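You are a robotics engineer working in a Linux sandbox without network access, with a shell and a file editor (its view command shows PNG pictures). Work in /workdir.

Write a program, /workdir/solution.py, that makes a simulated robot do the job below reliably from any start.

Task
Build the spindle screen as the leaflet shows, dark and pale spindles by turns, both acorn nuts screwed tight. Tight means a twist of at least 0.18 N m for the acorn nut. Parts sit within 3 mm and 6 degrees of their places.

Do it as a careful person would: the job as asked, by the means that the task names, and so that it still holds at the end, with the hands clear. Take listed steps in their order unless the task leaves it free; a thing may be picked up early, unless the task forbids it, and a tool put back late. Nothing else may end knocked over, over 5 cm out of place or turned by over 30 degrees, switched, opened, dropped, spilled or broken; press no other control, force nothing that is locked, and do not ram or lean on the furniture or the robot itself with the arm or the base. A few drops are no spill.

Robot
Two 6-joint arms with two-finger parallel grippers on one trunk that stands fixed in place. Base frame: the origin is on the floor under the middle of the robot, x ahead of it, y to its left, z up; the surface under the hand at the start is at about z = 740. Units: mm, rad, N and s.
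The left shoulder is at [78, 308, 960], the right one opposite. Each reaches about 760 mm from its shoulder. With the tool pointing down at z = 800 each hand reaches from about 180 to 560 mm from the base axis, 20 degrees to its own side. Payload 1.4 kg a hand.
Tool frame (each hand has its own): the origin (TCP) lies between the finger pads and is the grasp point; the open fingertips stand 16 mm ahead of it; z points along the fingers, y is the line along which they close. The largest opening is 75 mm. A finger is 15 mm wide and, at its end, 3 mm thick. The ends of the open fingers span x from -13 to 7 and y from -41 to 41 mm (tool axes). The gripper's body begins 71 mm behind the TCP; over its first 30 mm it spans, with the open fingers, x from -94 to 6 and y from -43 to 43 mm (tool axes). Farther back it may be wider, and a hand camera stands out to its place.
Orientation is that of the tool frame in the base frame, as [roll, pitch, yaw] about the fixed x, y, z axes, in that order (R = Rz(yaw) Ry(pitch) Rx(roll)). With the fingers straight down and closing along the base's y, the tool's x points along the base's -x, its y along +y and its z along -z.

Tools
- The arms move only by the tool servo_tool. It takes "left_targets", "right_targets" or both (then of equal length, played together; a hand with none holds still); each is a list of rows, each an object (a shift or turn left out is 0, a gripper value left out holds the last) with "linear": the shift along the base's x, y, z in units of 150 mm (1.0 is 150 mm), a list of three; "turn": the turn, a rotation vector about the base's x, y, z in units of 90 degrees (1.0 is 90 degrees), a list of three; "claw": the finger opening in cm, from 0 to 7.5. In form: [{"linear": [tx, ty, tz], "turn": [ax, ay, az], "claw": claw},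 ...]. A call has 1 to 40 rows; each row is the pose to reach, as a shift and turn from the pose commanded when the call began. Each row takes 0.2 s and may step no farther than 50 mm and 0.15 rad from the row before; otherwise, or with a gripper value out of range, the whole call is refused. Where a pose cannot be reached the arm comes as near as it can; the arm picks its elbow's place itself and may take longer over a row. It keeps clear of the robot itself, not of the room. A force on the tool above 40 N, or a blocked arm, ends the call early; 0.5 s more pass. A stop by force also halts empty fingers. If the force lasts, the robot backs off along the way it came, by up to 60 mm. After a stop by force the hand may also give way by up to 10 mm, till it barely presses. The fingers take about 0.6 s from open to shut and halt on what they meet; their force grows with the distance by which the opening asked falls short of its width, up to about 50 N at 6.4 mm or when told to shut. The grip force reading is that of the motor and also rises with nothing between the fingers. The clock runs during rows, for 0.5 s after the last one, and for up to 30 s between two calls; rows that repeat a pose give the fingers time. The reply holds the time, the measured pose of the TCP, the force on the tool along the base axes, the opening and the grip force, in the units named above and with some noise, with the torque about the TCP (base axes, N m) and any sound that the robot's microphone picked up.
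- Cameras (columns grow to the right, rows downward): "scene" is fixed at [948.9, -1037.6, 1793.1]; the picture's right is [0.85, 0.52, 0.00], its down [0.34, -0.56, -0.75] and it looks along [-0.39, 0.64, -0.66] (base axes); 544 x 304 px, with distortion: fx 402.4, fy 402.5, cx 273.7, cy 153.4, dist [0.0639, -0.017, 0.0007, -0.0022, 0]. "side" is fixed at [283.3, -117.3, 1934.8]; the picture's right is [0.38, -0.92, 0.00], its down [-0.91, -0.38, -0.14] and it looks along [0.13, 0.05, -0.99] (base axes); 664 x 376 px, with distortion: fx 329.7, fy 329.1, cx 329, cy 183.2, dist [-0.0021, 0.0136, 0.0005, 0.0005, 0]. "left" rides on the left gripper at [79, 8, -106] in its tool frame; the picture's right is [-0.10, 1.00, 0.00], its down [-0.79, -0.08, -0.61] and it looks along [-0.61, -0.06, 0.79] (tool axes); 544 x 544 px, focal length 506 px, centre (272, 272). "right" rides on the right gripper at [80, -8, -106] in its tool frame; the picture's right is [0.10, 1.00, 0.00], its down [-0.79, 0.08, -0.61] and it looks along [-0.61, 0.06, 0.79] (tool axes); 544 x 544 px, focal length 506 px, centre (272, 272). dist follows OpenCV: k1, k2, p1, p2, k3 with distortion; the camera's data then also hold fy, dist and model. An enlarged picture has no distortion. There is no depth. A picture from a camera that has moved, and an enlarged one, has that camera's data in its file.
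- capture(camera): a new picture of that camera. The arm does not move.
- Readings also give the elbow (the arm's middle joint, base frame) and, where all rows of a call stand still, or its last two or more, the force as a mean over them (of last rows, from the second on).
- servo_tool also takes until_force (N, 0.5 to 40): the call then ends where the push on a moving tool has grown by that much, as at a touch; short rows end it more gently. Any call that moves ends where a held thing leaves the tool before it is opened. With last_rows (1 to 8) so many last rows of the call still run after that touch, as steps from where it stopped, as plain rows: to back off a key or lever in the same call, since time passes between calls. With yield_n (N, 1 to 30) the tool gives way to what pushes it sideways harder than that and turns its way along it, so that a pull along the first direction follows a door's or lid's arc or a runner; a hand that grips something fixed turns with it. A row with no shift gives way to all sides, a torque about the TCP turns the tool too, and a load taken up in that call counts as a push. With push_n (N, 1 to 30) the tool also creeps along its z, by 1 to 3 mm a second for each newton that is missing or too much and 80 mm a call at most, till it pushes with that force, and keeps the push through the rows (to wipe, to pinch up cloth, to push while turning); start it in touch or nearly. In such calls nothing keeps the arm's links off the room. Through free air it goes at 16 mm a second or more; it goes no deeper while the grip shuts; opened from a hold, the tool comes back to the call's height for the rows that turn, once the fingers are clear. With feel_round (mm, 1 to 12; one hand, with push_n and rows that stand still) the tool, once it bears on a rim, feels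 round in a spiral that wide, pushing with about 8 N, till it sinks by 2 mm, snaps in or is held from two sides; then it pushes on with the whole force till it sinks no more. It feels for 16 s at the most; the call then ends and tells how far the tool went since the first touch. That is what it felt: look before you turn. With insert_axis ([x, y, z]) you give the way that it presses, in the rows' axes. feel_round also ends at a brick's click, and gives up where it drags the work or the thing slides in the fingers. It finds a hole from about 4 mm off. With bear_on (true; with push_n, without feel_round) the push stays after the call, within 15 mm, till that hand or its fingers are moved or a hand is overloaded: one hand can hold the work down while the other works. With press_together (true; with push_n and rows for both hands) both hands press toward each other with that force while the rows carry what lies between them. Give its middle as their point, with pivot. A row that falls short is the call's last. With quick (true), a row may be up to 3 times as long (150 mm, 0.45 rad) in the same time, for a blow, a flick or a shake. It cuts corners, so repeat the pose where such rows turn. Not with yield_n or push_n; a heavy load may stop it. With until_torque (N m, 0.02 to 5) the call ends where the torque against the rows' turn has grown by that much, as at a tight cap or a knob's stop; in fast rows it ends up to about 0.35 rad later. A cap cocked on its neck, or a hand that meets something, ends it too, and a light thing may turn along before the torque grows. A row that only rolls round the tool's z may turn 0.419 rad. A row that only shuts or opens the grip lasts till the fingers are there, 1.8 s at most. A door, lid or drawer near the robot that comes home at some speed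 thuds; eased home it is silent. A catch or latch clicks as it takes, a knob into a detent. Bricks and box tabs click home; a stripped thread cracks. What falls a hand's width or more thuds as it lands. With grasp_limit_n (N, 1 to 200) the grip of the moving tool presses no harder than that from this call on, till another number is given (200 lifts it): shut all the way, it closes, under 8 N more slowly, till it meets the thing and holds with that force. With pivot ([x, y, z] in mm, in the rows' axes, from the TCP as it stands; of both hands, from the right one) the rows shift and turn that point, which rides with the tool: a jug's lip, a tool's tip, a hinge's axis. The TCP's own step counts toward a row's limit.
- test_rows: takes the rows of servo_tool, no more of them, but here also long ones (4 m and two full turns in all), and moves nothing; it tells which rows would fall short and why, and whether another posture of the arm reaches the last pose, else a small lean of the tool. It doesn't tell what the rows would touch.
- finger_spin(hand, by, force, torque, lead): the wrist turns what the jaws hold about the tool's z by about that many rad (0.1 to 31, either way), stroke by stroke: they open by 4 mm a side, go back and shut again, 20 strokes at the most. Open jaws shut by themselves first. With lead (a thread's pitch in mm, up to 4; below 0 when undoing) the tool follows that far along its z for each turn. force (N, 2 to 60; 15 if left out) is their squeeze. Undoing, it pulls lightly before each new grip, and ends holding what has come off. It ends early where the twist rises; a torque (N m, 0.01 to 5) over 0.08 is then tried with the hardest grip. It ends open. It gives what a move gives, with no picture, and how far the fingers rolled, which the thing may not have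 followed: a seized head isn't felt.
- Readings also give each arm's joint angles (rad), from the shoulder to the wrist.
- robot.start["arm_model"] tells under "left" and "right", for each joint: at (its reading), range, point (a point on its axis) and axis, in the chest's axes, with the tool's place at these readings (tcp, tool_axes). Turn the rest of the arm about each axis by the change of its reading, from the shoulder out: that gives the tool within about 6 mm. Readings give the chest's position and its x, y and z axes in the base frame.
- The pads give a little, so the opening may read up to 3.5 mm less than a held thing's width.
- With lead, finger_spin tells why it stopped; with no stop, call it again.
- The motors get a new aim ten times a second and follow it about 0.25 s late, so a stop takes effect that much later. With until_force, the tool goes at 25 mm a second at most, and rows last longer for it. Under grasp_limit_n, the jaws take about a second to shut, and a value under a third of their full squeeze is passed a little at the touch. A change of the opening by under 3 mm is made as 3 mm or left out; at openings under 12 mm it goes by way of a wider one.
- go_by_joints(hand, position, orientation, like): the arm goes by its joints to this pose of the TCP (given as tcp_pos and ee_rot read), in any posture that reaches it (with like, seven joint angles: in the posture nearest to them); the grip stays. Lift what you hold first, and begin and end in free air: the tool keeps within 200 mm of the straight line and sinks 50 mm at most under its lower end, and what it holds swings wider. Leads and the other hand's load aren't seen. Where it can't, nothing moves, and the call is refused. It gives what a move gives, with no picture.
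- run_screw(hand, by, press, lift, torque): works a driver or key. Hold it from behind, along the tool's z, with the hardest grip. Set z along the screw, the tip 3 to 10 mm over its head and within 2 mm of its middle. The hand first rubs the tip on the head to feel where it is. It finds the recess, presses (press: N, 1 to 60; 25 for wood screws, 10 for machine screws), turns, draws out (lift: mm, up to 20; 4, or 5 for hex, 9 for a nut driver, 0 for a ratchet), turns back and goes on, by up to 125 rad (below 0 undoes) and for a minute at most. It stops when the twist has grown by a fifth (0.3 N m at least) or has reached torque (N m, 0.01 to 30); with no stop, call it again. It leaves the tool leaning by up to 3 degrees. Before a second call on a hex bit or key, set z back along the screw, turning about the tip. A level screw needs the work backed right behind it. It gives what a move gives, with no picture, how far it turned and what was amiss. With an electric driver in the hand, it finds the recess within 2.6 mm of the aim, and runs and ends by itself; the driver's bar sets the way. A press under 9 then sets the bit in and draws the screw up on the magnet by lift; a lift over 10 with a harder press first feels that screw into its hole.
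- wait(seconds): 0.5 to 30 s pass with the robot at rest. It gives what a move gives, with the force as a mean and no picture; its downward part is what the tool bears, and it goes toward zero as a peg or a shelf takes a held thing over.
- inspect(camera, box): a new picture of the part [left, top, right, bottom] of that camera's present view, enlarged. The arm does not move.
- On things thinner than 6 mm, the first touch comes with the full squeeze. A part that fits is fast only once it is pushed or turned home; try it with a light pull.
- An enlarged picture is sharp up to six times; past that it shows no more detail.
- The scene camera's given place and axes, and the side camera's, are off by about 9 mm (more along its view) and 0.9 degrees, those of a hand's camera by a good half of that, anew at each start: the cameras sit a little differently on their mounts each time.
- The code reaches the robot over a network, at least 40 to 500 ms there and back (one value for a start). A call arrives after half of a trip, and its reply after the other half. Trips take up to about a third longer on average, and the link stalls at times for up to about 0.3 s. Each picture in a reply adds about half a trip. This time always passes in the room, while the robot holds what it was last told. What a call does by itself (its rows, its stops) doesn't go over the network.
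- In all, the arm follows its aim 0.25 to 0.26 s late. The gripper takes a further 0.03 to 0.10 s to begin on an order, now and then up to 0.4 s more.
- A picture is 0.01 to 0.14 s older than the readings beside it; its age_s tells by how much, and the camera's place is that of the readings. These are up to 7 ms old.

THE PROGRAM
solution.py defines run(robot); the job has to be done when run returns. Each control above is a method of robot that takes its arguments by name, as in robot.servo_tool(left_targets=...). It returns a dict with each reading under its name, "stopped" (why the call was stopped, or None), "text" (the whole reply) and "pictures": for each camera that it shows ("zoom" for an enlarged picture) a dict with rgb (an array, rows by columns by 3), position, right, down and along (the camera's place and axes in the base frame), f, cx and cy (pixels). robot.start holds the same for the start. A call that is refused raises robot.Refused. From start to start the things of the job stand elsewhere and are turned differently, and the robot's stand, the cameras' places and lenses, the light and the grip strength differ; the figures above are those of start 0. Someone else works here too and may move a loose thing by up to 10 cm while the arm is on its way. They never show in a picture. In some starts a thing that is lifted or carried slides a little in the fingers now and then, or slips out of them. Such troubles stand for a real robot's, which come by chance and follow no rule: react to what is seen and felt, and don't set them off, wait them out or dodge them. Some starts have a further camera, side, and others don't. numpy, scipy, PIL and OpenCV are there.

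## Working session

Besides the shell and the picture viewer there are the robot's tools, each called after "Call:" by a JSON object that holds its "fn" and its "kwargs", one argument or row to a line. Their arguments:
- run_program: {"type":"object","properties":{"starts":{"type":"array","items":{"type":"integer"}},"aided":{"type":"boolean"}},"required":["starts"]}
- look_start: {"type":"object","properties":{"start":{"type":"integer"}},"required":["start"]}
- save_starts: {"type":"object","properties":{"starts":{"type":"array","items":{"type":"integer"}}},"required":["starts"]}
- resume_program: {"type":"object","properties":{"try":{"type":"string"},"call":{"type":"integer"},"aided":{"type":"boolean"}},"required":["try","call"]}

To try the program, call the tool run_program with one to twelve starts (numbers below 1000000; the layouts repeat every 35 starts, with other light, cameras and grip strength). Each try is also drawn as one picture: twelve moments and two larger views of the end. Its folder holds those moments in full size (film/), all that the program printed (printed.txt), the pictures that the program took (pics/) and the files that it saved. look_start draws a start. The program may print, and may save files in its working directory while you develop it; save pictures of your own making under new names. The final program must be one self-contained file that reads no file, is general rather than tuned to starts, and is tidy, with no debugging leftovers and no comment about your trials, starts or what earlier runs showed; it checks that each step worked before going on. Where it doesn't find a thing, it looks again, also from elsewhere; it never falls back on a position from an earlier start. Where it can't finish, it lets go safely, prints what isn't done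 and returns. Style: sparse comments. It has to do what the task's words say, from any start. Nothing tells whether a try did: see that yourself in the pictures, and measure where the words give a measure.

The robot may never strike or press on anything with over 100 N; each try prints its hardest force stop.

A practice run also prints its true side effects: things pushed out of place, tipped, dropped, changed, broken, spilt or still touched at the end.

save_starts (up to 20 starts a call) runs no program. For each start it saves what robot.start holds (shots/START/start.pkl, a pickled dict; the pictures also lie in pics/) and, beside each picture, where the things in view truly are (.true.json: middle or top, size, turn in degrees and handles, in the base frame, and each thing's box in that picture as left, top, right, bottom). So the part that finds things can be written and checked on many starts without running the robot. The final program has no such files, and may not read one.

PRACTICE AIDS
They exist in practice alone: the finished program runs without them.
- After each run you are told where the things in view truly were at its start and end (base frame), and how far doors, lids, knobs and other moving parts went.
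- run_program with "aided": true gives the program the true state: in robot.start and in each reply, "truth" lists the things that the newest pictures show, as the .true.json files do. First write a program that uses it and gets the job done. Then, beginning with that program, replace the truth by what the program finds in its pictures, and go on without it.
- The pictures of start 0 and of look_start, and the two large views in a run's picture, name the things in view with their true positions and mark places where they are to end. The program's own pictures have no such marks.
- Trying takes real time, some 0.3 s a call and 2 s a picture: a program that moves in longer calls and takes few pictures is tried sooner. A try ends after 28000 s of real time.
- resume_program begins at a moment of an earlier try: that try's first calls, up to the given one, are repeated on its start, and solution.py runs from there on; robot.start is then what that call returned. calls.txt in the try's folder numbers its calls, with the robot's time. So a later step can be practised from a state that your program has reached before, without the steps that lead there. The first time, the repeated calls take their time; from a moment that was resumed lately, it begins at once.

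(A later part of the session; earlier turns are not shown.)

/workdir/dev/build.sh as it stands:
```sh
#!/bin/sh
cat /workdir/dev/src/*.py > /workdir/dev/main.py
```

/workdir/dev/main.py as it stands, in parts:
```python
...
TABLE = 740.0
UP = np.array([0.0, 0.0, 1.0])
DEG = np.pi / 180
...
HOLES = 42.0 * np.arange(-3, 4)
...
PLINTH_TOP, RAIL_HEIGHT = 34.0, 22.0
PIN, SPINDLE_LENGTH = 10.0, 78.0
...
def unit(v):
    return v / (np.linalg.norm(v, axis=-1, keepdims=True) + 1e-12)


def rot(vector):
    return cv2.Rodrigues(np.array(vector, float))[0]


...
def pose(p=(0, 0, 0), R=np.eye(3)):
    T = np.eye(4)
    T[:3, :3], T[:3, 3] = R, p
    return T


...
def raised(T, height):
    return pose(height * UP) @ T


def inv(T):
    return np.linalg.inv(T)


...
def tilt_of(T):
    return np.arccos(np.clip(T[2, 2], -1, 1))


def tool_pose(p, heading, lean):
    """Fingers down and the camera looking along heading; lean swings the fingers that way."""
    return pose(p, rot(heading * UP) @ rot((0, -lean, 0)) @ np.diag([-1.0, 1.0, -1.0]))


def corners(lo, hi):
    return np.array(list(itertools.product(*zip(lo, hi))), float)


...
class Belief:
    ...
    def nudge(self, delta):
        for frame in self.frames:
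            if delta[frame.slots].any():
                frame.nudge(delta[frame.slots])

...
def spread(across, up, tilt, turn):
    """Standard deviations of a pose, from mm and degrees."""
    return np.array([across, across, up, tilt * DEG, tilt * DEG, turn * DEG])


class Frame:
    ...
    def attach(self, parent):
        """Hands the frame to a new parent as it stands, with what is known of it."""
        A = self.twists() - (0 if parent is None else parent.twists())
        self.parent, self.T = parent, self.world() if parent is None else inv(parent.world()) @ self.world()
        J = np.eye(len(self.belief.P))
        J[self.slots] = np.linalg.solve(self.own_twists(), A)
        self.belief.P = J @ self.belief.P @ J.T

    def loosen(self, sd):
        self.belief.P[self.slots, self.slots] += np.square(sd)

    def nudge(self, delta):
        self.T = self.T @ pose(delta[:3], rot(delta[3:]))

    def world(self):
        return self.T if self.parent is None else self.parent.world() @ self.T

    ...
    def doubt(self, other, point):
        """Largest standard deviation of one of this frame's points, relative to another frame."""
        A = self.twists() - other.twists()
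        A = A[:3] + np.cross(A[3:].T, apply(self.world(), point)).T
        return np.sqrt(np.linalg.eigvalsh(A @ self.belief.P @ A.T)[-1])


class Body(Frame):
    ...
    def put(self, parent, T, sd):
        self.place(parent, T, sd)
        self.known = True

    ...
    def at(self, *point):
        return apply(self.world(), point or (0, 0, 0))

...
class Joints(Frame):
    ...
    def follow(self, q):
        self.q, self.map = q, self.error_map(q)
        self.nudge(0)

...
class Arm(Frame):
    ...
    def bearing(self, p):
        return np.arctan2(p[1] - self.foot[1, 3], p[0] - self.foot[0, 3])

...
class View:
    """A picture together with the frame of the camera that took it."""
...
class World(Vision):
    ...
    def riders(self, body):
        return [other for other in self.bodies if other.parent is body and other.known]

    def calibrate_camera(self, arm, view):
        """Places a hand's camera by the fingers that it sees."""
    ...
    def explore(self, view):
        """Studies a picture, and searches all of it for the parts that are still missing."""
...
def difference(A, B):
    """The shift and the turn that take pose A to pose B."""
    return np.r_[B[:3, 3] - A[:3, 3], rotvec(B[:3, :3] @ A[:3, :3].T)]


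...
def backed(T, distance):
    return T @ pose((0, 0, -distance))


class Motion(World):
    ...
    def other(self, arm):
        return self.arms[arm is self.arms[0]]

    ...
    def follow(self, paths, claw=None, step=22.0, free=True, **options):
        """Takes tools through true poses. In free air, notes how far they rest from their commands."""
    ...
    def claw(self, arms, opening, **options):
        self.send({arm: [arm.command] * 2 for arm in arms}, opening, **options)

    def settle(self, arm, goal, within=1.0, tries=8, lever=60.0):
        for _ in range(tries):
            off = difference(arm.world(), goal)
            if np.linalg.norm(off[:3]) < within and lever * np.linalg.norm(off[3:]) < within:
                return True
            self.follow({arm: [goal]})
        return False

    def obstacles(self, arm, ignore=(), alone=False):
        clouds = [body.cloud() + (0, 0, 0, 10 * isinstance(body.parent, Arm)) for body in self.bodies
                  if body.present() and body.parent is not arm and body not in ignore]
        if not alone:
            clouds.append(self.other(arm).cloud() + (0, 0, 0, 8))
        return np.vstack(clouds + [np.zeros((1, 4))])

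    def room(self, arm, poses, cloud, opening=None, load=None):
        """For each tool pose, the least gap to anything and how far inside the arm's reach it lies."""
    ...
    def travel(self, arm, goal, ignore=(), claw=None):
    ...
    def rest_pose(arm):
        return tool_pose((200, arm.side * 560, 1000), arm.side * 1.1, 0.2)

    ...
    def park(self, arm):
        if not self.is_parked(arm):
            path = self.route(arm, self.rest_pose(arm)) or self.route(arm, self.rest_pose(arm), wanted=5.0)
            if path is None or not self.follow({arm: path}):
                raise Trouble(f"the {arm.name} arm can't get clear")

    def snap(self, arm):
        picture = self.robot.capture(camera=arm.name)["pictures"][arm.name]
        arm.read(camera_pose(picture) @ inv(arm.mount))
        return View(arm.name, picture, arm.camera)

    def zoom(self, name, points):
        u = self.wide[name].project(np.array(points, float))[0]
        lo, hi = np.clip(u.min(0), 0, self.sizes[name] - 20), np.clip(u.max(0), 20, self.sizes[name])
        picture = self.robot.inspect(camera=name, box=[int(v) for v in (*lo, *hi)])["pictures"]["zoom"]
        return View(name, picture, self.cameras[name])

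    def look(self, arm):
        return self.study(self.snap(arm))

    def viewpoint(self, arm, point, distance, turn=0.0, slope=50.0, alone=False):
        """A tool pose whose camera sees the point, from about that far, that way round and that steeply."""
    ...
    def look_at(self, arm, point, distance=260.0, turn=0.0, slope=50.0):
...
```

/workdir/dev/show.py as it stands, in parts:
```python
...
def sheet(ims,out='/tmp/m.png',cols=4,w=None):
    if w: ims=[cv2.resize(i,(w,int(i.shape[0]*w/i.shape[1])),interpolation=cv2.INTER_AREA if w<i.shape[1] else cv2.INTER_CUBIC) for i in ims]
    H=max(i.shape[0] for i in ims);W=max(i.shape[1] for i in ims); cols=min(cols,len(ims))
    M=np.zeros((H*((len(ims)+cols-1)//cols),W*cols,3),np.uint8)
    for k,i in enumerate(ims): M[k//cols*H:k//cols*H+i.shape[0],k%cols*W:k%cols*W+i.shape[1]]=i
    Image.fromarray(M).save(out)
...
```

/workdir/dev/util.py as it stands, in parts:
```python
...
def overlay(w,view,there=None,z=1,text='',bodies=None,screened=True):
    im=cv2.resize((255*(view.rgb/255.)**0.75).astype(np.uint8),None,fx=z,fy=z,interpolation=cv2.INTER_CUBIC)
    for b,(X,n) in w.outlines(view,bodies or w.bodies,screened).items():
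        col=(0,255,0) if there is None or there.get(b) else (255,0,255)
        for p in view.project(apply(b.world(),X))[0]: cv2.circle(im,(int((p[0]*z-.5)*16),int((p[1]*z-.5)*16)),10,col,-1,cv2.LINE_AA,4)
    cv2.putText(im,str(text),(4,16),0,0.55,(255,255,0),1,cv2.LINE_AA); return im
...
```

View /tmp/m.png

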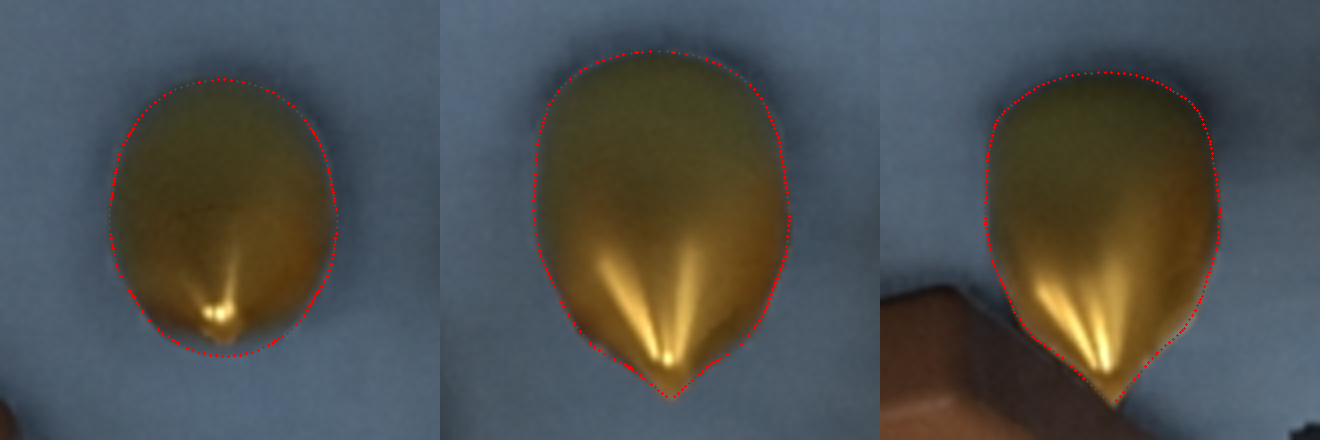

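```bash
cd /workdir; sed -i 's/^NUT_PROFILE = .*/NUT_PROFILE = [(10.5, 0), (12.4, 2), (13.1, 5), (13.5, 14), (10.6, 24.5), (5, 30), (0.3, 35.6)]/' dev/src/1_base.py
cat > dev/src/6_job.py <<'EOF'
# ---------------------------------------------------------------- the job

def upright(T):
    """The least turn that stands a pose upright."""
    axis = np.cross(T[:3, 2], UP)
    return rot(unit(axis) * tilt_of(T))


class Builder(Motion):
    GRIP_HEIGHT = {"dark": 65.0, "pale": 40.0}
    LEANS = np.arange(-30, 61, 10)

    def survey(self):
        self.follow({arm: [tool_pose((*arm.world()[:2, 3], 1015), 0, 0.35), self.rest_pose(arm)] for arm in self.arms},
                    step=30)
        for name in sorted(self.cameras, reverse=True):
            self.explore(self.zoom(name, corners((130, -600, TABLE), (780, 600, TABLE))))
        for arm in self.arms:
            for rack in self.racks.values():
                if rack.known and rack.at()[1] * arm.side > 0:
                    self.travel(arm, self.viewpoint(arm, rack.at(), 300))
                    view = self.snap(arm)
                    self.calibrate_camera(arm, view)
                    self.explore(view)
            self.look_at(arm, self.plinth.at(0, 0, 40), 330)
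            self.look_at(arm, self.plinth.at(0, 0, 40), 220, -50 * arm.side, 35)
            self.park(arm)

    def stances(self, arm, point, ignore, opening=34.0, rise=22.0):
        """For each lean, the best tool pose at this point and what it is worth."""
        swings = np.arange(-120, 121, 15)
        poses = np.array([tool_pose(point, arm.bearing(point) + swing * DEG, lean * DEG)
                          for lean in self.LEANS for swing in swings])
        worth = np.full(len(poses), -99.0)
        k = np.minimum(arm.reach(poses)[0], arm.reach(raised(poses, rise))[0]) > 4
        if k.any():
            cloud = self.obstacles(arm, ignore, alone=True)
            gap, reach = np.minimum(*(self.room(arm, raised(poses[k], h), cloud, opening) for h in (0, rise)))
            worth[k] = np.minimum(np.minimum(gap, reach / 3), 9)
        worth = worth.reshape(len(self.LEANS), -1) - 0.012 * np.abs(swings) - 0.03 * np.abs(self.LEANS - 25)[:, None]
        return worth.max(1), poses.reshape(*worth.shape, 4, 4)[np.arange(len(worth)), worth.argmax(1)]

    def aim(self, arm, point, tool=None):
        """The tool pose that has the held part upright with its foot at the point."""
        tool = arm.world() if tool is None else tool
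        R = upright(tool @ arm.held.T) @ tool[:3, :3]
        return pose(point - R @ arm.held.T[:3, 3], R)

    def take_spindle(self, arm, spindle, stance):
        local = inv(spindle.world()) @ stance
        height = local[2, 3]
        self.travel(arm, backed(raised(stance, 10), 45), claw=34)
        for T in (None, 18):
            if T:
                self.follow({arm: [backed(goal, T)]})
            there = self.look(arm)
            goal = pose(spindle.at(0, 0, height), stance[:3, :3])
            note("seen", there.get(spindle), spindle.doubt(arm, (0, 0, height)))
        self.follow({arm: [goal]}, step=8)
        note("settled", self.settle(arm, goal, 1.0), difference(arm.world(), goal))
        self.claw([arm], 0)
        note("opening", arm.opening, arm.force)
        spindle.loosen(spread(0.2, 0.3, 1.5, 0))
        self.look(arm)
        spindle.attach(arm)
        spindle.loosen(spread(0.2, 0.3, 0.7, 0.3))
        arm.held = spindle
        foot = spindle.at()
        for rise in (6, 13, 24):
            self.follow({arm: [self.aim(arm, foot + rise * UP)]}, step=5)
            note("lift", rise, spindle.at() - foot, arm.force, arm.opening)

    def seat_spindle(self, arm, holder, seat, stance):
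        spindle = arm.held
        self.travel(arm, raised(self.aim(arm, holder.at(*seat), stance), 22))
        for height in (16, 14):
            before = spindle.T
            self.look(arm)
            note("in hand", difference(before, spindle.T), "doubt", spindle.doubt(holder, (0, 0, 0)))
            goal = self.aim(arm, holder.at(*seat), stance)
            self.settle(arm, raised(goal, height), 1.0, 5)
            note("over", spindle.at() - holder.at(*seat))
        for height in (12.5, 11, 9, 6):
            self.follow({arm: [raised(goal, height)]})
            note("down", height, spindle.at() - holder.at(*seat), arm.force)
        for _ in range(3):
            self.nudge(arm, -4 * UP, 2)
            note("push", spindle.at() - holder.at(*seat), arm.force)
        self.look(arm)
        note("pushed", spindle.at() - holder.at(*seat), np.degrees(tilt_of(spindle.world())))
        self.nudge(arm, 4 * UP)
        self.claw([arm], 34)
        arm.held = None
        spindle.put(holder, pose(seat), self.SEATED)
        self.follow({arm: [backed(raised(arm.world(), 8), 30)]}, step=10)
        there = self.look(arm)
        note("stands", there.get(spindle), spindle.T[:3, 3] - seat, np.degrees(tilt_of(spindle.T)))

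    def fill(self, holder, level, k, shade):
        rack = self.racks[shade]
        arm = self.arms[int(rack.at()[1] < 0)]
        seat, height = np.array([HOLES[k], 0, level - PIN]), self.GRIP_HEIGHT[shade]
        worth, targets = self.stances(arm, holder.at(*seat) + height * UP, ())
        options = []
        for spindle in self.riders(rack):
            merits, sources = self.stances(arm, spindle.at(0, 0, height), [spindle])
            both = np.minimum(worth, merits) + 0.1 * (worth + merits)
            options.append((both.max(), spindle, sources[both.argmax()], targets[both.argmax()], self.LEANS[both.argmax()]))
        merit, spindle, source, target, lean = max(options, key=lambda option: option[0])
        note("PLAN", k, shade, merit, lean, worth)
        self.park(self.other(arm))
        self.take_spindle(arm, spindle, source)
        self.seat_spindle(arm, holder, seat, target)


def note(*values):
    pass
EOF
cat > dev/wrap.py <<'EOF'
"""dev wrapper: logging, overlays, checkpoints"""
import sys,os,copy,traceback,io; sys.path.insert(0,'/workdir/dev')
from util import *
import main as M
class Rec:
    def __init__(s,robot): s.r=robot; s.start=robot.start; s.Refused=robot.Refused; s.n=0; s.t=0; s.truth=None
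    def __getattr__(s,name):
        f=getattr(s.r,name)
        def g(**k):
            s.n+=1; r=f(**k); s.t=r.get('time',s.t); s.truth=r.get('truth') or s.truth
            if r.get('stopped') or 'short by' in r['text'] or name not in('servo_tool','capture','inspect','test_rows'): note('!!',name,r.get('stopped'),[l for l in r['text'].split('\n') if not l.startswith(('left_','right_','chest','time'))])
            elif any(x in r['text'] for x in('thud','click','crack','sound','heard')): note('SOUND',[l for l in r['text'].split('\n') if not l.startswith(('left_','right_','chest','time'))])
            return r
        return g
REC=None; LOG=None; T0=time.time(); NP=[0]
def fmt(v):
    if isinstance(v,(float,np.floating)): return '%.2f'%v
    if isinstance(v,np.ndarray) and v.shape==(6,): return '%s %s'%(v[:3].round(1),np.degrees(v[3:]).round(1))
    if isinstance(v,np.ndarray): return str(v.round(1))
    if isinstance(v,Body): return v.name
    return str(v)
def note(*a):
    line='[%d %.0fs] '%(REC.n if REC else 0,REC.t if REC else 0)+' '.join(fmt(v) for v in a)
    if LOG: LOG.write(line+'\n'); LOG.flush()
    else: print(line)
M.note=note
def dump(w,path,extra=None):
    r=w.robot; w.robot=None; wide=w.wide
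    try: pickle.dump((w,extra),open(path,'wb'))
    finally: w.robot=r
def slim(view):
    return dict(name=view.name,png=cv2.imencode('.png',view.rgb)[1],f=view.f,cx=view.centre[0],cy=view.centre[1])
def load(path):
    w,p=pickle.load(open(path,'rb'))
    if isinstance(p,dict) and 'png' in p:
        cam=w.cameras[p['name']] if p['name'] in w.cameras else w.arms[p['name']=='right'].camera
        return w,View(p['name'],{**p,'rgb':cv2.imdecode(p['png'],1)},cam)
    return w,p
def instrument(keep=True):
    os.makedirs('ov',exist_ok=True); depth=[0]
    def wrapm(name):
        f=getattr(World,name)
        def g(w,view,*a,**k):
            if depth[0]: return f(w,view,*a,**k)
            NP[0]+=1; n=NP[0]; t=time.process_time()
            if keep: dump(w,'ov/%03d.pkl'%n,slim(view))
            C=view.camera.world(); depth[0]=1
            try: th=f(w,view,*a,**k)
            finally: depth[0]=0
            d=difference(C,view.camera.world())
            note('  pic',n,view.name,name,'%.1fs'%(time.process_time()-t),'jump %.1f %.1f'%(np.linalg.norm(d[:3]),np.degrees(np.linalg.norm(d[3:]))),'n',len(th),'bad',[b.name for b in th if not th[b]])
            cv2.imwrite('ov/%03d.jpg'%n,overlay(w,view,th,text='%d %s'%(n,view.name))[...,::-1],[1,88])
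            return th
        setattr(World,name,g)
    wrapm('study'); wrapm('explore')
def begin(robot,keep=True,resume=None):
    global REC,LOG
    REC=Rec(robot); LOG=open('log.txt','w'); instrument(keep)
    if resume:
        w,n=pickle.load(open(resume,'rb')); w.robot=REC; REC.n=n
        for a in w.arms: a.note(robot.start)
    else: w=M.Builder(REC)
    return w
def checkpoint(w,name):
    dump(w,'ck_%s.pkl'%name,REC.n); note('CHECKPOINT',name,REC.n)
def guarded(f):
    try: f()
    except Exception: note('CRASH',traceback.format_exc()); print(traceback.format_exc()[-600:])
    note('END real %.0fs cpu %.0fs'%(time.time()-T0,time.process_time()))
EOF
cat > dev/ov.py <<'EOF'
import sys,glob,cv2; sys.path.insert(0,'/workdir/dev')
from show import sheet
run=glob.glob('/workdir/runs/'+sys.argv[1]+'*')[0]; ns=[]
for a in sys.argv[4:]:
    ns+=list(range(int(a.split('-')[0]),int(a.split('-')[-1])+1))
sheet([im[...,::-1] for n in ns if (im:=cv2.imread(run+'/ov/%03d.jpg'%n)) is not None],cols=int(sys.argv[2]),w=int(sys.argv[3]))
EOF
cat > solution.py <<'EOF'
import sys; sys.path.insert(0,'/workdir/dev')
from wrap import *
def run(robot):
    w=begin(robot)
    def job():
        w.survey(); checkpoint(w,'survey')
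        for k in (2,3,4,1):
            w.fill(w.plinth,PLINTH_TOP,k,'pale' if k%2 else 'dark')
    guarded(job)
EOF
sh dev/build.sh; python -c "
import sys; sys.path.insert(0,'dev'); import wrap"
```

```text
(no output)
```

Call:
{"fn": "run_program", "kwargs": {
  "starts": [6,26]
}}

```text
start 6: the program ran to its end; ended at 293 s after 164 calls; force stops 0; side effects: none; picture: runs/012_start6/film.png
truly, at the start (base frame, mm): screen plinth middle [425.0, 3.0, 843.0], turned 85.0 degrees; bobbin spindle middle [439.0, -278.0, 789.0], turned -102.0 degrees; ball spindle middle [326.0, 369.0, 789.0], turned -65.0 degrees; bobbin spindle middle [429.0, -327.0, 789.0], turned -102.0 degrees; ball spindle middle [304.0, 415.0, 789.0], turned -65.0 degrees; ball spindle middle [347.0, 324.0, 789.0], turned -65.0 degrees; bobbin spindle middle [418.0, -375.0, 789.0], turned -102.0 degrees; ball spindle middle [368.0, 279.0, 789.0], turned -65.0 degrees; bobbin spindle middle [408.0, -424.0, 789.0], turned -102.0 degrees; ball spindle middle [365.0, 415.0, 789.0], turned -65.0 degrees; ball spindle middle [386.0, 370.0, 789.0], turned -65.0 degrees; bobbin spindle middle [477.0, -363.0, 789.0], turned -102.0 degrees; ball spindle middle [407.0, 325.0, 789.0], turned -65.0 degrees; bobbin spindle middle [467.0, -411.0, 789.0], turned -102.0 degrees; pierced rail middle [301.0, -116.0, 751.0], turned -88.0 degrees; inlaid rail middle [223.0, 93.0, 751.0], turned -87.0 degrees
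truly, at the end (base frame, mm): screen plinth middle [425.0, 3.0, 843.0], turned 85.0 degrees; bobbin spindle middle [417.0, -81.0, 803.0], turned -42.0 degrees; ball spindle middle [429.0, 45.0, 803.0], turned -100.0 degrees; bobbin spindle middle [425.0, 3.0, 803.0], turned -45.0 degrees; ball spindle middle [421.0, -38.0, 803.0], turned -136.0 degrees; ball spindle middle [347.0, 324.0, 789.0], turned -65.0 degrees; bobbin spindle middle [419.0, -376.0, 789.0], turned -102.0 degrees; ball spindle middle [368.0, 279.0, 789.0], turned -65.0 degrees; bobbin spindle middle [408.0, -424.0, 789.0], turned -102.0 degrees; ball spindle middle [365.0, 416.0, 789.0], turned -65.0 degrees; ball spindle middle [386.0, 370.0, 789.0], turned -65.0 degrees; bobbin spindle middle [478.0, -363.0, 789.0], turned -102.0 degrees; ball spindle middle [408.0, 325.0, 789.0], turned -65.0 degrees; bobbin spindle middle [467.0, -412.0, 789.0], turned -102.0 degrees; pierced rail middle [301.0, -116.0, 751.0], turned -88.0 degrees; inlaid rail middle [223.0, 93.0, 751.0], turned -87.0 degrees

start 26: the program ran to its end; ended at 271 s after 139 calls; force stops 0; side effects: none; picture: runs/012_start26/film.png
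truly, at the start (base frame, mm): screen plinth middle [418.0, 65.0, 843.0], turned -82.0 degrees; bobbin spindle middle [316.0, -241.0, 789.0], turned -77.0 degrees; ball spindle middle [411.0, 422.0, 789.0], turned -81.0 degrees; bobbin spindle middle [327.0, -290.0, 789.0], turned -77.0 degrees; ball spindle middle [403.0, 471.0, 789.0], turned -81.0 degrees; ball spindle middle [419.0, 372.0, 789.0], turned -81.0 degrees; bobbin spindle middle [339.0, -338.0, 789.0], turned -77.0 degrees; ball spindle middle [427.0, 323.0, 789.0], turned -81.0 degrees; bobbin spindle middle [350.0, -387.0, 789.0], turned -77.0 degrees; ball spindle middle [461.0, 455.0, 789.0], turned -81.0 degrees; ball spindle middle [469.0, 406.0, 789.0], turned -81.0 degrees; bobbin spindle middle [387.0, -302.0, 789.0], turned -77.0 degrees; ball spindle middle [477.0, 356.0, 789.0], turned -81.0 degrees; bobbin spindle middle [398.0, -350.0, 789.0], turned -77.0 degrees; pierced rail middle [270.0, 119.0, 751.0], turned -92.0 degrees; inlaid rail middle [185.0, 19.0, 751.0], turned -88.0 degrees
truly, at the end (base frame, mm): screen plinth middle [418.0, 65.0, 843.0], turned -82.0 degrees; bobbin spindle middle [418.0, 66.0, 803.0], turned -14.0 degrees; ball spindle middle [412.0, 107.0, 803.0], turned -114.0 degrees; bobbin spindle middle [328.0, -290.0, 789.0], turned -77.0 degrees; ball spindle middle [568.0, 100.0, 749.0], turned 64.0 degrees; ball spindle middle [419.0, 372.0, 789.0], turned -81.0 degrees; bobbin spindle middle [339.0, -338.0, 789.0], turned -77.0 degrees; ball spindle middle [427.0, 323.0, 789.0], turned -81.0 degrees; bobbin spindle middle [350.0, -387.0, 789.0], turned -77.0 degrees; ball spindle middle [461.0, 455.0, 789.0], turned -81.0 degrees; ball spindle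 middle [469.0, 406.0, 789.0], turned -81.0 degrees; bobbin spindle middle [387.0, -302.0, 789.0], turned -77.0 degrees; ball spindle middle [477.0, 356.0, 789.0], turned -81.0 degrees; bobbin spindle middle [398.0, -350.0, 789.0], turned -77.0 degrees; pierced rail middle [270.0, 119.0, 751.0], turned -92.0 degrees; inlaid rail middle [185.0, 19.0, 751.0], turned -88.0 degrees
ill(w.plinth,PLINTH_TOP,k,'pale' if k%2 else 'dark')
    ~~~~~~^^^^^^^^^^^^^^^^^^^^^^^^^^^^^^^^^^^^^^^^^^^^^^^^^
  File "/workdir/dev/main.py", line 1291, in fill
    self.take_spindle(arm, spindle, source)
    ~~~~~~~~~~~~~~~~~^^^^^^^^^^^^^^^^^^^^^^
  File "/workdir/dev/main.py", line 1231, in take_spindle
    self.travel(arm, backed(raised(stance, 10), 45), claw=34)
    ~~~~~~~~~~~^^^^^^^^^^^^^^^^^^^^^^^^^^^^^^^^^^^^^^^^^^^^^^
  File "/workdir/dev/main.py", line 1124, in travel
    raise Trouble(f"the {arm.name} arm was stopped on its way")
main.Trouble: the right arm was stopped on its way
```

```bash
cd /workdir; head -120 runs/012_start6/log.txt | cut -c1-170; tail -1 runs/012_start6/log.txt
```

```text
[2 4s]   pic 1 side explore 9.5s jump 6.7 0.8 n 20 bad []
[3 4s]   pic 2 scene explore 3.1s jump 5.8 0.2 n 20 bad []
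[5 22s]   pic 3 left explore 1.3s jump 10.2 4.9 n 10 bad []
[7 28s]   pic 4 left explore 0.6s jump 9.8 1.3 n 2 bad []
[9 32s]   pic 5 left explore 0.5s jump 0.7 0.1 n 5 bad []
[13 48s]   pic 6 right explore 0.5s jump 8.0 2.4 n 8 bad []
[16 55s]   pic 7 right explore 0.6s jump 1.4 1.0 n 5 bad []
[18 60s]   pic 8 right explore 1.3s jump 2.2 0.3 n 4 bad []
[21 74s] CHECKPOINT survey 21
[21 74s] PLAN 2 dark 10.62 20 [6.1 6.6 6.9 7.2 8.6 8.8 8.8 8.6 8.2 8. ]
[23 78s]   pic 9 left study 0.4s jump 1.2 0.2 n 7 bad []
[23 78s] seen True 0.53
[25 79s]   pic 10 left study 0.1s jump 0.4 0.2 n 7 bad []
[25 79s] seen True 0.47
[26 81s] settled True [-0.1 -0.3  0.7] [-0.1 -0.2 -0.1]
[27 82s] opening 15.40 [-1.9 -1.5  1.3]
[28 82s]   pic 11 left study 0.4s jump 0.6 0.1 n 6 bad []
[29 84s] lift 6 [0.6 1.3 5. ] [ 2.9  0.6 -1.8] 15.40
[30 85s] lift 13 [ 0.3  2.  13.2] [ 0.6 -1.2 -3. ] 15.40
[31 86s] lift 24 [-0.6  0.4 23.7] [ 0.7 -0.2 -2.3] 15.40
[35 99s]   pic 12 left study 0.4s jump 1.4 0.2 n 8 bad []
[35 99s] in hand [ 0. -0.  0.] [-0. -0. -0.] doubt 0.49
[40 105s] over [-4.   4.1 11.9]
[41 105s]   pic 13 left study 0.1s jump 1.3 0.2 n 8 bad []
[41 105s] in hand [ 0.  0. -0.] [-0.  0. -0.] doubt 0.43
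[43 107s] over [ 0.5 -0.7 14.4]
[44 108s] down 12.50 [ 0.1 -0.2 12.7] [ 5.1 -4.9 -0.4]
[45 109s] down 11 [ 1. -0. 13.] [-1.8  2.8 -1.2]
[46 110s] down 9 [ 0.7 -0.6 12.2] [-0.4  1.2  1.9]
[47 111s] down 6 [-0.6 -0.3  5.7] [-3.2  2.7  0.4]
[48 112s] push [-0.9 -0.7  2.1] [ 0.2 -0.2  1.4]
[49 114s] push [-0.9 -0.5 -1.4] [-3.6  4.   3.1]
[50 115s] push [-0.5 -0.3 -2.3] [-2.5  0.6  9.4]
[51 115s]   pic 14 left study 0.1s jump 1.4 0.2 n 8 bad []
[51 115s] pushed [-0.1 -0.4 -0.8] 0.25
[55 119s]   pic 15 left study 0.4s jump 1.2 0.3 n 7 bad []
[55 119s] stands True [ 0.1  0.1 -0.2] 0.10
[55 119s] PLAN 3 pale 10.42 20 [3.8 2.7 5.4 7.4 8.6 8.7 7.1 6.5 7.5 4.6]
[60 137s]   pic 16 right study 0.4s jump 0.5 0.1 n 8 bad []
[60 137s] seen True 0.34
[62 139s]   pic 17 right study 0.4s jump 0.3 0.1 n 7 bad []
[62 139s] seen True 0.31
[64 142s] settled True [-0.5  0.1  0.7] [ 0.2 -0.  -0.3]
[65 143s] opening 14.60 [ 3.8 -1.  -0.4]
[66 143s]   pic 18 right study 0.5s jump 0.5 0.1 n 7 bad []
[67 145s] lift 6 [0.1 0.7 4.3] [ 3.4 -0.1 -2.5] 14.60
[68 146s] lift 13 [ 2.8  0.5 13.2] [ 0.2 -0.3 -3.7] 14.60
[69 148s] lift 24 [ 0.6  1.2 24. ] [ 0.1 -0.3 -3.2] 14.60
[72 158s]   pic 19 right study 0.6s jump 0.5 0.1 n 6 bad []
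[72 158s] in hand [-0.2 -0.1  0. ] [ 0.  -0.3  0. ] doubt 0.38
[77 163s] over [ 0.7  1.2 16.3]
[78 163s]   pic 20 right study 0.4s jump 0.6 0.0 n 6 bad []
[78 163s] in hand [-0. -0. -0.] [ 0.  0. -0.] doubt 0.33
[79 165s] over [-0.4  0.  14.8]
[80 166s] down 12.50 [-0.4 -0.7 14.1] [-2.5 -1.4  1.3]
[81 167s] down 11 [-2.6 -2.2 10.3] [-0.3  1.1  1.2]
[82 168s] down 9 [-0.2 -0.7  9.5] [-5.5 -3.4  1.6]
[83 169s] down 6 [ 0.1 -0.4  4.6] [ 2.1  0.7 -0.2]
[84 170s] push [-0.1  0.6  2.4] [1.3 1.2 1.2]
[85 172s] push [ 0.1  1.  -0.7] [ 0.2 -0.7  4.9]
[86 173s] push [ 0.   0.5 -1.3] [-0.7 -1.4 10. ]
[87 173s]   pic 21 right study 0.4s jump 1.2 0.1 n 5 bad []
[87 173s] pushed [0.5 0.3 0. ] 0.31
[91 178s]   pic 22 right study 0.5s jump 1.2 0.2 n 7 bad []
[91 178s] stands True [-0.  -0.3  0.1] 0.34
[91 178s] PLAN 4 dark 10.42 20 [5.9 6.6 7.2 8.1 8.4 8.7 8.7 8.4 8.1 7.8]
[96 195s]   pic 23 left study 0.1s jump 0.1 0.2 n 7 bad []
[96 195s] seen True 0.44
[98 197s]   pic 24 left study 0.1s jump 0.3 0.1 n 7 bad []
[98 197s] seen True 0.41
[99 198s] settled True [-0.2  0.2  0.1] [-0.  -0.   0.2]
[100 200s] opening 15.40 [-2.9 -1.7  0.4]
[101 200s]   pic 25 left study 0.5s jump 0.6 0.0 n 7 bad []
[102 202s] lift 6 [-0.4  1.2  4.3] [ 3.1  0.2 -2.1] 15.40
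[103 203s] lift 13 [ 2.9  2.7 13.6] [ 4.  -0.3 -1.9] 15.40
[104 204s] lift 24 [-1.2  0.5 23.8] [-1.8  0.1 -1.4] 15.40
[107 214s]   pic 26 left study 0.1s jump 0.7 0.2 n 4 bad []
[107 214s] in hand [-0.3 -0.1 -0.1] [ 0.1 -0.5  0. ] doubt 0.39
[109 216s] over [ 0.2  0.1 15.5]
[110 216s]   pic 27 left study 0.1s jump 0.5 0.1 n 4 bad []
[110 216s] in hand [-0. -0. -0.] [ 0. -0. -0.] doubt 0.35
[111 217s] over [ 0.4 -0.5 14.2]
[112 218s] down 12.50 [ 0.8  0.4 13.2] [-2.8  2.4  1.2]
[113 219s] down 11 [-1.   1.7 10.7] [-0.1 -0.3  2.5]
[114 220s] down 9 [0.7 1.4 8.6] [-0.7 -0.6  2.2]
[115 221s] down 6 [ 0.  -0.1  5.4] [-0.3  0.3  1.8]
[116 222s] push [-0.1  0.4  1.5] [-1.1  0.5  2.2]
[117 224s] push [-0.1  0.2 -1. ] [-0.8 -0.2  6.9]
[118 225s] push [-0.1  0.3 -1.6] [ 0.5  0.5 14.8]
[119 225s]   pic 28 left study 0.1s jump 1.5 0.1 n 4 bad []
[119 225s] pushed [ 0.5  0.1 -0.2] 0.18
[123 229s]   pic 29 left study 0.4s jump 1.2 0.1 n 4 bad []
[123 229s] stands True [ 0.2 -0.1 -0. ] 0.25
[123 229s] PLAN 1 pale 10.22 30 [1.8 5.2 3.9 6.5 6.3 4.3 8.5 6.6 7.9 6.7]
[129 249s]   pic 30 right study 0.4s jump 0.2 0.1 n 6 bad []
[129 249s] seen True 0.41
[131 250s]   pic 31 right study 0.1s jump 1.3 0.1 n 5 bad []
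[131 250s] seen True 0.37
[140 260s] settled False [ 2.  -0.6  1. ] [-0.1 -0.4  0.1]
[141 261s] opening 14.60 [-0.9 -0.4  0.2]
[142 261s]   pic 32 right study 0.5s jump 1.2 0.1 n 4 bad []
[143 263s] lift 6 [ 1.3 -0.   6.4] [ 2.4 -0.1 -2.9] 14.60
[144 264s] lift 13 [ 1.6  0.4 12.9] [ 3.2  0.1 -3. ] 14.60
[145 266s] lift 24 [-0.8  0.2 23.8] [ 1.1  0.3 -2.8] 14.60
[148 275s]   pic 33 right study 0.6s jump 1.0 0.3 n 12 bad []
[148 275s] in hand [ 0.1  0.  -0.2] [-0.  -0.2  0.1] doubt 0.35
[150 278s] over [-0.   0.1 15.1]
[151 278s]   pic 34 right study 0.2s jump 0.6 0.1 n 11 bad []
[151 278s] in hand [-0.  0. -0.] [-0.  -0.1  0. ] doubt 0.31
[152 279s] over [-0.7  0.6 14.4]
[153 280s] down 12.50 [-0.3  0.6 13.2] [-1.3 -0.2  1.6]
[154 281s] down 11 [ 0.9  0.5 10.7] [-4.1 -2.4  0.8]
[155 282s] down 9 [ 0.4  0.6 10.3] [-0.9 -1.2  2.3]
[156 283s] down 6 [-0.7  0.6  5.8] [ 1.3 -0.8  2.8]
[157 285s] push [-0.1 -0.1  1.8] [-2.4 -1.5  2.4]
[158 286s] push [-0.6  0.4 -0.5] [2.1 0.  8.7]
[159 288s] push [-0.5  0.5 -1.5] [-2.3 -2.6 15.8]
[160 288s]   pic 35 right study 0.2s jump 1.1 0.2 n 9 bad []
[160 288s] pushed [-0.1  0.3 -0.2] 0.34
[164 293s]   pic 36 right study 0.6s jump 1.7 0.2 n 8 bad []
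[164 293s] END real 268s cpu 34s
```

```bash
cd /workdir; grep -v '^  \|lift\|down' runs/012_start26/log.txt | cut -c1-250 | tail -62
```

```text
[36 96s]   pic 11 left study 0.4s jump 0.8 0.1 n 5 bad []
[42 110s]   pic 12 left study 0.3s jump 0.9 0.2 n 2 bad []
[42 110s] in hand [ 0.1 -0.5 -0. ] [ 0.6 -0.  -0.2] doubt 0.46
[44 113s] over [ 0.3 -0.2 15.9]
[45 113s]   pic 13 left study 0.1s jump 1.5 0.1 n 2 bad []
[45 113s] in hand [-0.  -0.1  0. ] [ 0.1 -0.  -0. ] doubt 0.41
[50 119s] over [ 0.1  1.7 14.3]
[55 124s] push [ 6.5 -5.4  7.4] [-1.2  1.1  9.1]
[56 126s] push [ 13.9 -12.    4.5] [-2.3  1.4  9. ]
[57 127s] push [ 18.7 -15.1   2.2] [ 0.3 -0.4  9.6]
[58 127s]   pic 14 left study 0.9s jump 0.0 0.0 n 2 bad ['plinth', 'dark spindle']
[58 127s] pushed [ 18.3 -15.    1.8] 4.32
[62 132s]   pic 15 left study 0.5s jump 1.1 0.1 n 2 bad ['dark spindle']
[62 132s] stands False [0. 0. 0.] 0.00
[62 132s] PLAN 3 pale 10.22 20 [  4.4   3.2   3.2   1.5 -99.4   8.5   6.9   6.3   7.7   4.5]
[66 149s]   pic 16 right study 0.7s jump 0.4 0.1 n 8 bad ['pale spindle']
[66 149s] seen True 0.38
[68 152s]   pic 17 right study 0.4s jump 0.5 0.1 n 6 bad []
[68 152s] seen True 0.33
[72 157s] settled True [0.2 0.1 0.4] [-0.3 -0.1 -0. ]
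[73 158s] opening 15.10 [0.2 0.4 0.9]
[74 158s]   pic 18 right study 0.4s jump 0.1 0.1 n 6 bad []
[80 172s]   pic 19 right study 0.7s jump 1.1 0.1 n 7 bad ['dark spindle']
[80 172s] in hand [-0.4  0.1 -0.8] [-0.1  0.4  0. ] doubt 0.38
[81 174s] over [ 0.3 -0.4 16.3]
[82 174s]   pic 20 right study 0.7s jump 0.6 0.0 n 7 bad ['dark spindle']
[82 174s] in hand [-0.1  0.  -0.1] [-0.  -0.1  0. ] doubt 0.34
[85 178s] over [ 0.4  0.4 13.4]
[90 184s] push [ 1.  -0.   3.5] [0.2 0.1 1.2]
[91 185s] push [ 1.1  0.  -0.9] [0.8 0.2 2. ]
[92 187s] push [ 1.2  0.3 -1.8] [-4.3 -3.7  6.7]
[93 187s]   pic 21 right study 0.7s jump 0.8 0.1 n 7 bad ['dark spindle']
[93 187s] pushed [ 0.   0.3 -0.7] 0.17
[97 192s]   pic 22 right study 0.8s jump 2.1 0.2 n 10 bad ['dark spindle']
[97 192s] stands True [ 0.  -0.1  0.1] 0.20
[97 192s] PLAN 4 dark 10.42 20 [3.6 6.9 7.6 8.1 8.4 8.7 8.7 8.4 8.1 7.8]
[102 211s]   pic 23 left study 0.5s jump 0.8 0.1 n 7 bad []
[102 211s] seen True 0.38
[104 213s]   pic 24 left study 0.1s jump 0.5 0.1 n 6 bad []
[104 213s] seen True 0.34
[113 223s] settled False [ 1.2 -0.6  1.4] [ 0.1  0.  -0. ]
[114 225s] opening 15.40 [-3.2 -0.6 -0.5]
[115 225s]   pic 25 left study 0.5s jump 0.5 0.1 n 6 bad []
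[121 238s]   pic 26 left study 0.7s jump 0.9 0.1 n 4 bad ['dark spindle']
[121 238s] in hand [-0.3  0.  -0.1] [-0.  -0.7  0. ] doubt 0.38
[122 240s] over [-0.5 -0.2 16.3]
[123 240s]   pic 27 left study 0.6s jump 0.4 0.0 n 4 bad ['dark spindle']
[123 240s] in hand [-0.1  0.   0. ] [-0.  -0.1  0. ] doubt 0.34
[124 242s] over [ 0.5 -0.1 13.7]
[129 248s] push [ 0.9 -0.5  2.6] [-0.3 -0.1  2.3]
[130 249s] push [ 0.3 -0.5 -0.2] [0.1 1.5 4.8]
[131 250s] push [ 0.6 -0.2 -1.1] [-0.6  0.5 15. ]
[132 250s]   pic 28 left study 0.7s jump 1.0 0.1 n 4 bad ['dark spindle']
[132 250s] pushed [ 0.7 -0.4 -0.2] 0.12
[136 257s]   pic 29 left study 0.6s jump 1.1 0.1 n 4 bad ['dark spindle']
[136 257s] stands True [-0.1 -0.1  0. ] 0.31
[136 257s] PLAN 1 pale 9.68 50 [-7.9 -7.2  3.   7.4  7.6  4.6  6.3  7.   8.1  7.8]
[139 271s] !! servo_tool None ["right hand out of reach, approached as far as the arm can: row 17 (row 17: the arm would meet the robot's body; short by 13.0 mm and 0.07 rad)", "right joints allow a turn about the tool's z of: [2.443, -1.92]"]
[139 271s] CRASH Traceback (most recent call last):
main.Trouble: the right arm was stopped on its way

[139 271s] END real 232s cpu 36s
```

```bash
cd /workdir; grep -n '' runs/012_start26/log.txt | sed -n 10,38p | cut -c1-200; sed -n 50,58p runs/012_start26/calls.txt | cut -c1-260; python dev/ov.py 012_start26 3 500 11-16
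```

```text
10:[21 79s] PLAN 2 dark 10.62 20 [6.3 6.6 7.  7.7 8.6 8.8 8.8 8.6 8.2 8. ]
11:[23 83s]   pic 9 left study 0.4s jump 0.3 0.1 n 5 bad []
12:[23 83s] seen True 0.48
13:[25 85s]   pic 10 left study 0.3s jump 0.4 0.1 n 5 bad []
14:[25 85s] seen True 0.41
15:[34 95s] settled False [-1.5 -1.8 -1.4] [ 0.1  0.3 -0.4]
16:[35 96s] opening 14.80 [-0.5 -0.6  0.7]
17:[36 96s]   pic 11 left study 0.4s jump 0.8 0.1 n 5 bad []
18:[37 98s] lift 6 [0.7 0.3 2.8] [ 3.9  2.6 -1.8] 14.80
19:[38 100s] lift 13 [-2.4  0.7 12.1] [-0.7 -0.5 -2.1] 14.80
20:[39 101s] lift 24 [-1.   0.7 24.6] [ 1.2  0.6 -2.3] 14.80
21:[42 110s]   pic 12 left study 0.3s jump 0.9 0.2 n 2 bad []
22:[42 110s] in hand [ 0.1 -0.5 -0. ] [ 0.6 -0.  -0.2] doubt 0.46
23:[44 113s] over [ 0.3 -0.2 15.9]
24:[45 113s]   pic 13 left study 0.1s jump 1.5 0.1 n 2 bad []
25:[45 113s] in hand [-0.  -0.1  0. ] [ 0.1 -0.  -0. ] doubt 0.41
26:[50 119s] over [ 0.1  1.7 14.3]
27:[51 120s] down 12.50 [-0.5  0.4 13.9] [-4.7  3.7  0.4]
28:[52 121s] down 11 [-2.6  2.2 10.3] [-0.2 -0.2  1.7]
29:[53 122s] down 9 [-1.7  2.   9.4] [-3.3  2.   4.5]
30:[54 123s] down 6 [ 0.4 -1.2  8.8] [-2.2  2.1  7.3]
31:[55 124s] push [ 6.5 -5.4  7.4] [-1.2  1.1  9.1]
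32:[56 126s] push [ 13.9 -12.    4.5] [-2.3  1.4  9. ]
33:[57 127s] push [ 18.7 -15.1   2.2] [ 0.3 -0.4  9.6]
34:[58 127s]   pic 14 left study 0.9s jump 0.0 0.0 n 2 bad ['plinth', 'dark spindle']
35:[58 127s] pushed [ 18.3 -15.    1.8] 4.32
36:[62 132s]   pic 15 left study 0.5s jump 1.1 0.1 n 2 bad ['dark spindle']
37:[62 132s] stands False [0. 0. 0.] 0.00
38:[62 132s] PLAN 3 pale 10.22 20 [  4.4   3.2   3.2   1.5 -99.4   8.5   6.9   6.3   7.7   4.5]
50 118.7 s servo_tool
51 119.8 s servo_tool
52 120.8 s servo_tool
53 121.8 s servo_tool
54 122.9 s servo_tool
55 124.3 s servo_tool
56 125.8 s servo_tool
57 127.2 s servo_tool
58 127.3 s capture
```

View /tmp/m.png

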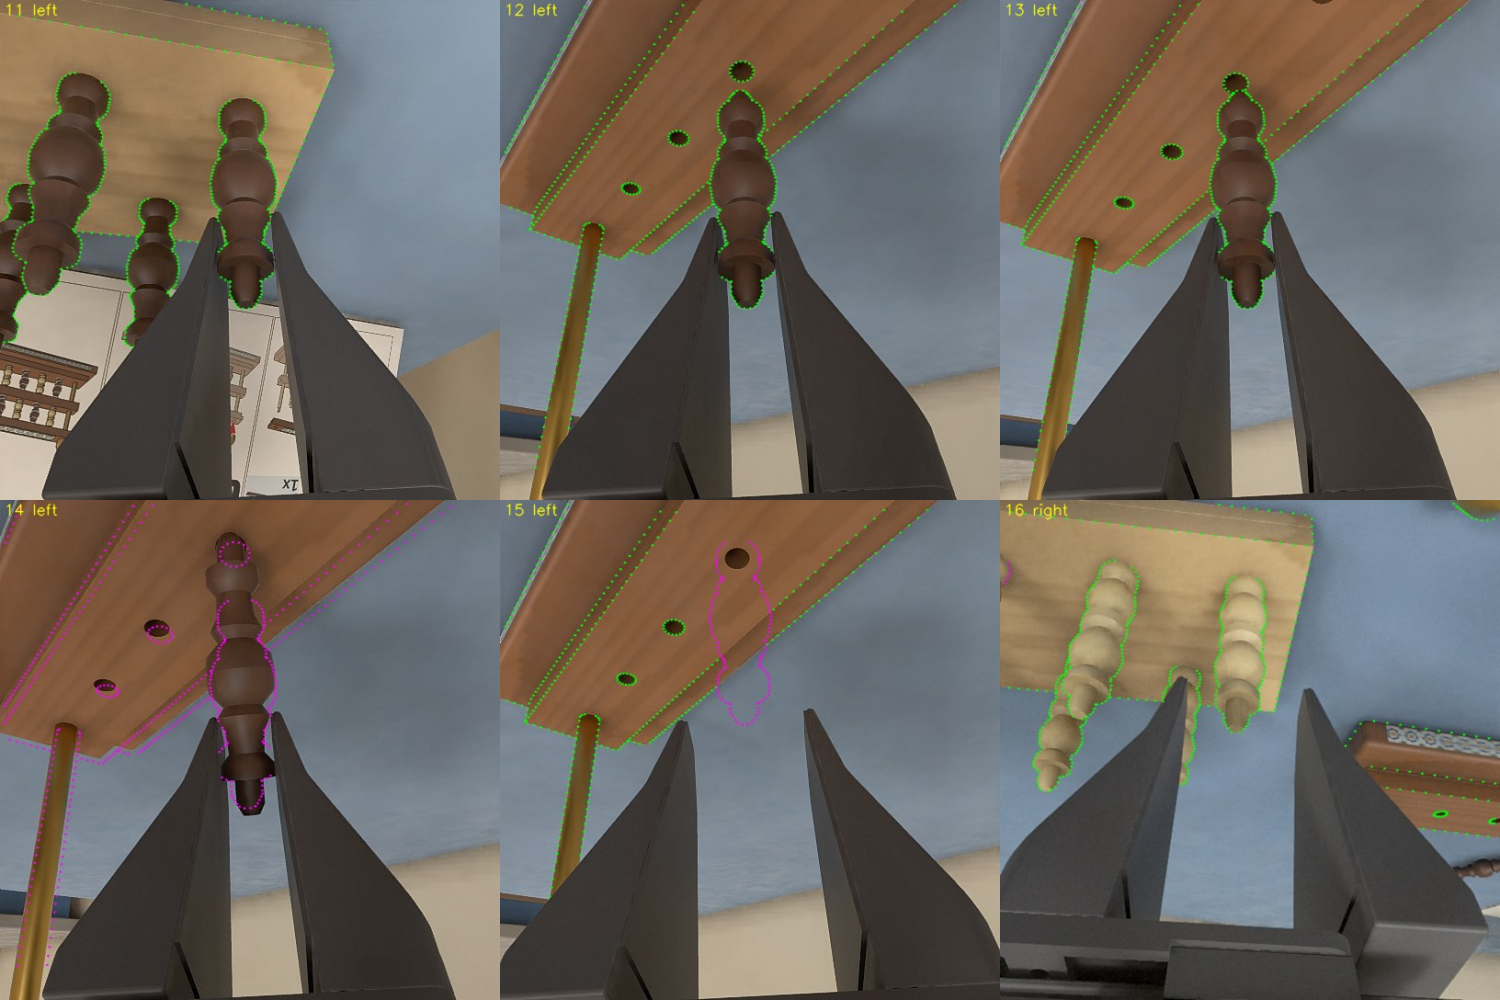

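```bash
cd /workdir; ls runs; for d in runs/00[7-9]* runs/010*; do echo $d; ls $d | tr '\n' ' '; head -c 600 $d/printed.txt; echo; done; cat runs/010*/solution.py 2>/dev/null | head -50
```

```text
003_start4
004_start4
005_start12
005_start3
005_start4
006_start12
006_start19
006_start3
006_start9
007_start11
008_start11
009_start11
010_start12
011_start12
011_start15
011_start27
011_start3
011_start6
011_start9
012_start26
012_start6
runs/007_start11
calls.txt film film.png log.pkl pics printed.txt solution.py 0 [424.8, -22.7, 773.3] [-4.8, -3.3, 1.9]
1 [435.6, -21.8, 773.3] [-4.1, -1.6, 1.0]
2 [446.4, -22.0, 773.7] [-4.4, -2.4, 1.5]
3 [457.1, -22.1, 774.2] [-4.5, -2.4, 1.7]
4 [465.9, -22.0, 773.7] [-4.4, -2.7, 1.3]
5 [473.7, -22.1, 773.2] [-5.0, -2.3, 1.4]
6 [475.0, -22.2, 771.8] [-8.5, -3.5, 3.5]
7 [475.6, -22.3, 771.7] [-13.3, -3.4, 9.4]
8 [476.4, -22.4, 772.4] [-16.6, -4.4, 13.4]
9 [476.8, -22.7, 772.8] [-19.3, -5.3, 17.5]
10 [477.5, -22.9, 773.4] [-21.7, -5.2, 19.4]
11 [478.4, -22.9, 774.0] [-22.8, -4.7, 22.8]
12 [479.1, -23.1, 774.7] [-24.2, -6.4, 27.4]
13 [479.9, -23.0, 775.5] [-25.5, -5.5, 2
runs/008_start11
calls.txt film film.png log.pkl pics printed.txt solution.py 0 [424.2, -23.2, 761.0] [-4.6, -2.8, 2.1]
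1 [436.3, -22.3, 762.4] [-3.9, -1.4, 1.3]
2 [446.3, -22.0, 761.5] [-4.1, -2.2, 1.7]
3 [450.1, -23.0, 759.2] [-6.3, -2.4, 2.0]
4 [451.1, -22.7, 756.0] [-8.9, -2.7, 2.4]
5 [451.5, -23.3, 756.4] [-13.1, -3.3, 7.6]
6 [452.3, -23.6, 757.2] [-17.9, -5.6, 14.2]
7 [452.7, -24.2, 757.2] [-21.9, -5.9, 22.0]
8 [453.1, -24.3, 757.7] [-23.8, -6.8, 24.3]
9 [453.8, -24.1, 758.8] [-25.5, -7.5, 25.8]
STOP stopped in row 1 (right hand): the force on the tool passed its limit at 40 N (the readings are from after the stop); the commanded pose is now the measured one []
10
runs/009_start11
calls.txt film film.png log.pkl pics printed.txt solution.py at [([527.9, 143.7, 819.2], [-7.7, 2.3, 5.1], 75.0), ([509.8, -190.6, 812.3], [-4.5, -0.7, 1.2], 75.0)]
shut [([521.0, 142.3, 813.6], [0.7, -6.8, 1.5], 40.5), ([510.9, -187.9, 813.4], [0.5, 0.5, 2.4], 9.6)]
815 [([520.7, 142.2, 814.8], [5.7, -5.5, -4.4], 40.5), ([510.7, -187.6, 815.3], [0.0, 0.4, -5.6], 9.6)]
820 [([517.3, 143.3, 816.2], [2.1, -3.3, -6.4], 40.5), ([507.6, -187.7, 817.7], [0.9, 0.5, -6.2], 9.6)]
825 [([513.0, 144.2, 817.7], [1.7, -2.6, -7.1], 40.5), ([503.4, -187.6, 820.5], [0.5, 1.7, -6.7], 9.6)]
830 [([509.6, 144.7, 819.0], [0.2, -2.1, -9.6], 40.5), ([500.3, -187.2, 822.8], [
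runs/010_start12
calls.txt film film.png out.pkl pics printed.txt solution.py 
import sys; sys.path.insert(0,'/workdir/dev')
from basic import *
def run(robot):
    b=Bot(robot); out=[]
    for h,s in(('left',1),('right',-1)):
        K=b.kin[h]
        T=pose(tool_rot(-s*0.5,0.5),[415,s*60,1010])
        b.go(hold=2,**{h:T}); qc=K.ik(T,b.q(h))[0]; out.append((h,'go',qc.copy(),b.q(h),b.last['time'],b.last[h+'_wrist_force']))
        st=np.radians([.05,.1,.1,.15,.15,.15])*np.array([1,1,-1,1,1,1])
        for tag,seq,hold in(('fine',[1]*8+[-1]*14+[0]*4+[1]*10,0),('coarse',[-3]*5+[0,0]+[3]*5+[0,0]+[-10,0,0,10,0,0,-30,0,0,30,0,0],0),('hold',[-3]*4+[3]*4+[-10,10],3)):
            for k in seq:
                qc=qc+k*st; b.go(hold=hold,**{h:K.fk(qc)@inv(K.fk(K.ik(T,qc)[0]))@T}); out.append((h,tag,qc.copy(),b.q(h),b.last['time'],b.last[h+'_wrist_force']))
        b.go(**{h:pose(tool_rot(0,0.3),[330,s*400,1000])})
    pickle.dump(out,open('out.pkl','wb'))
```

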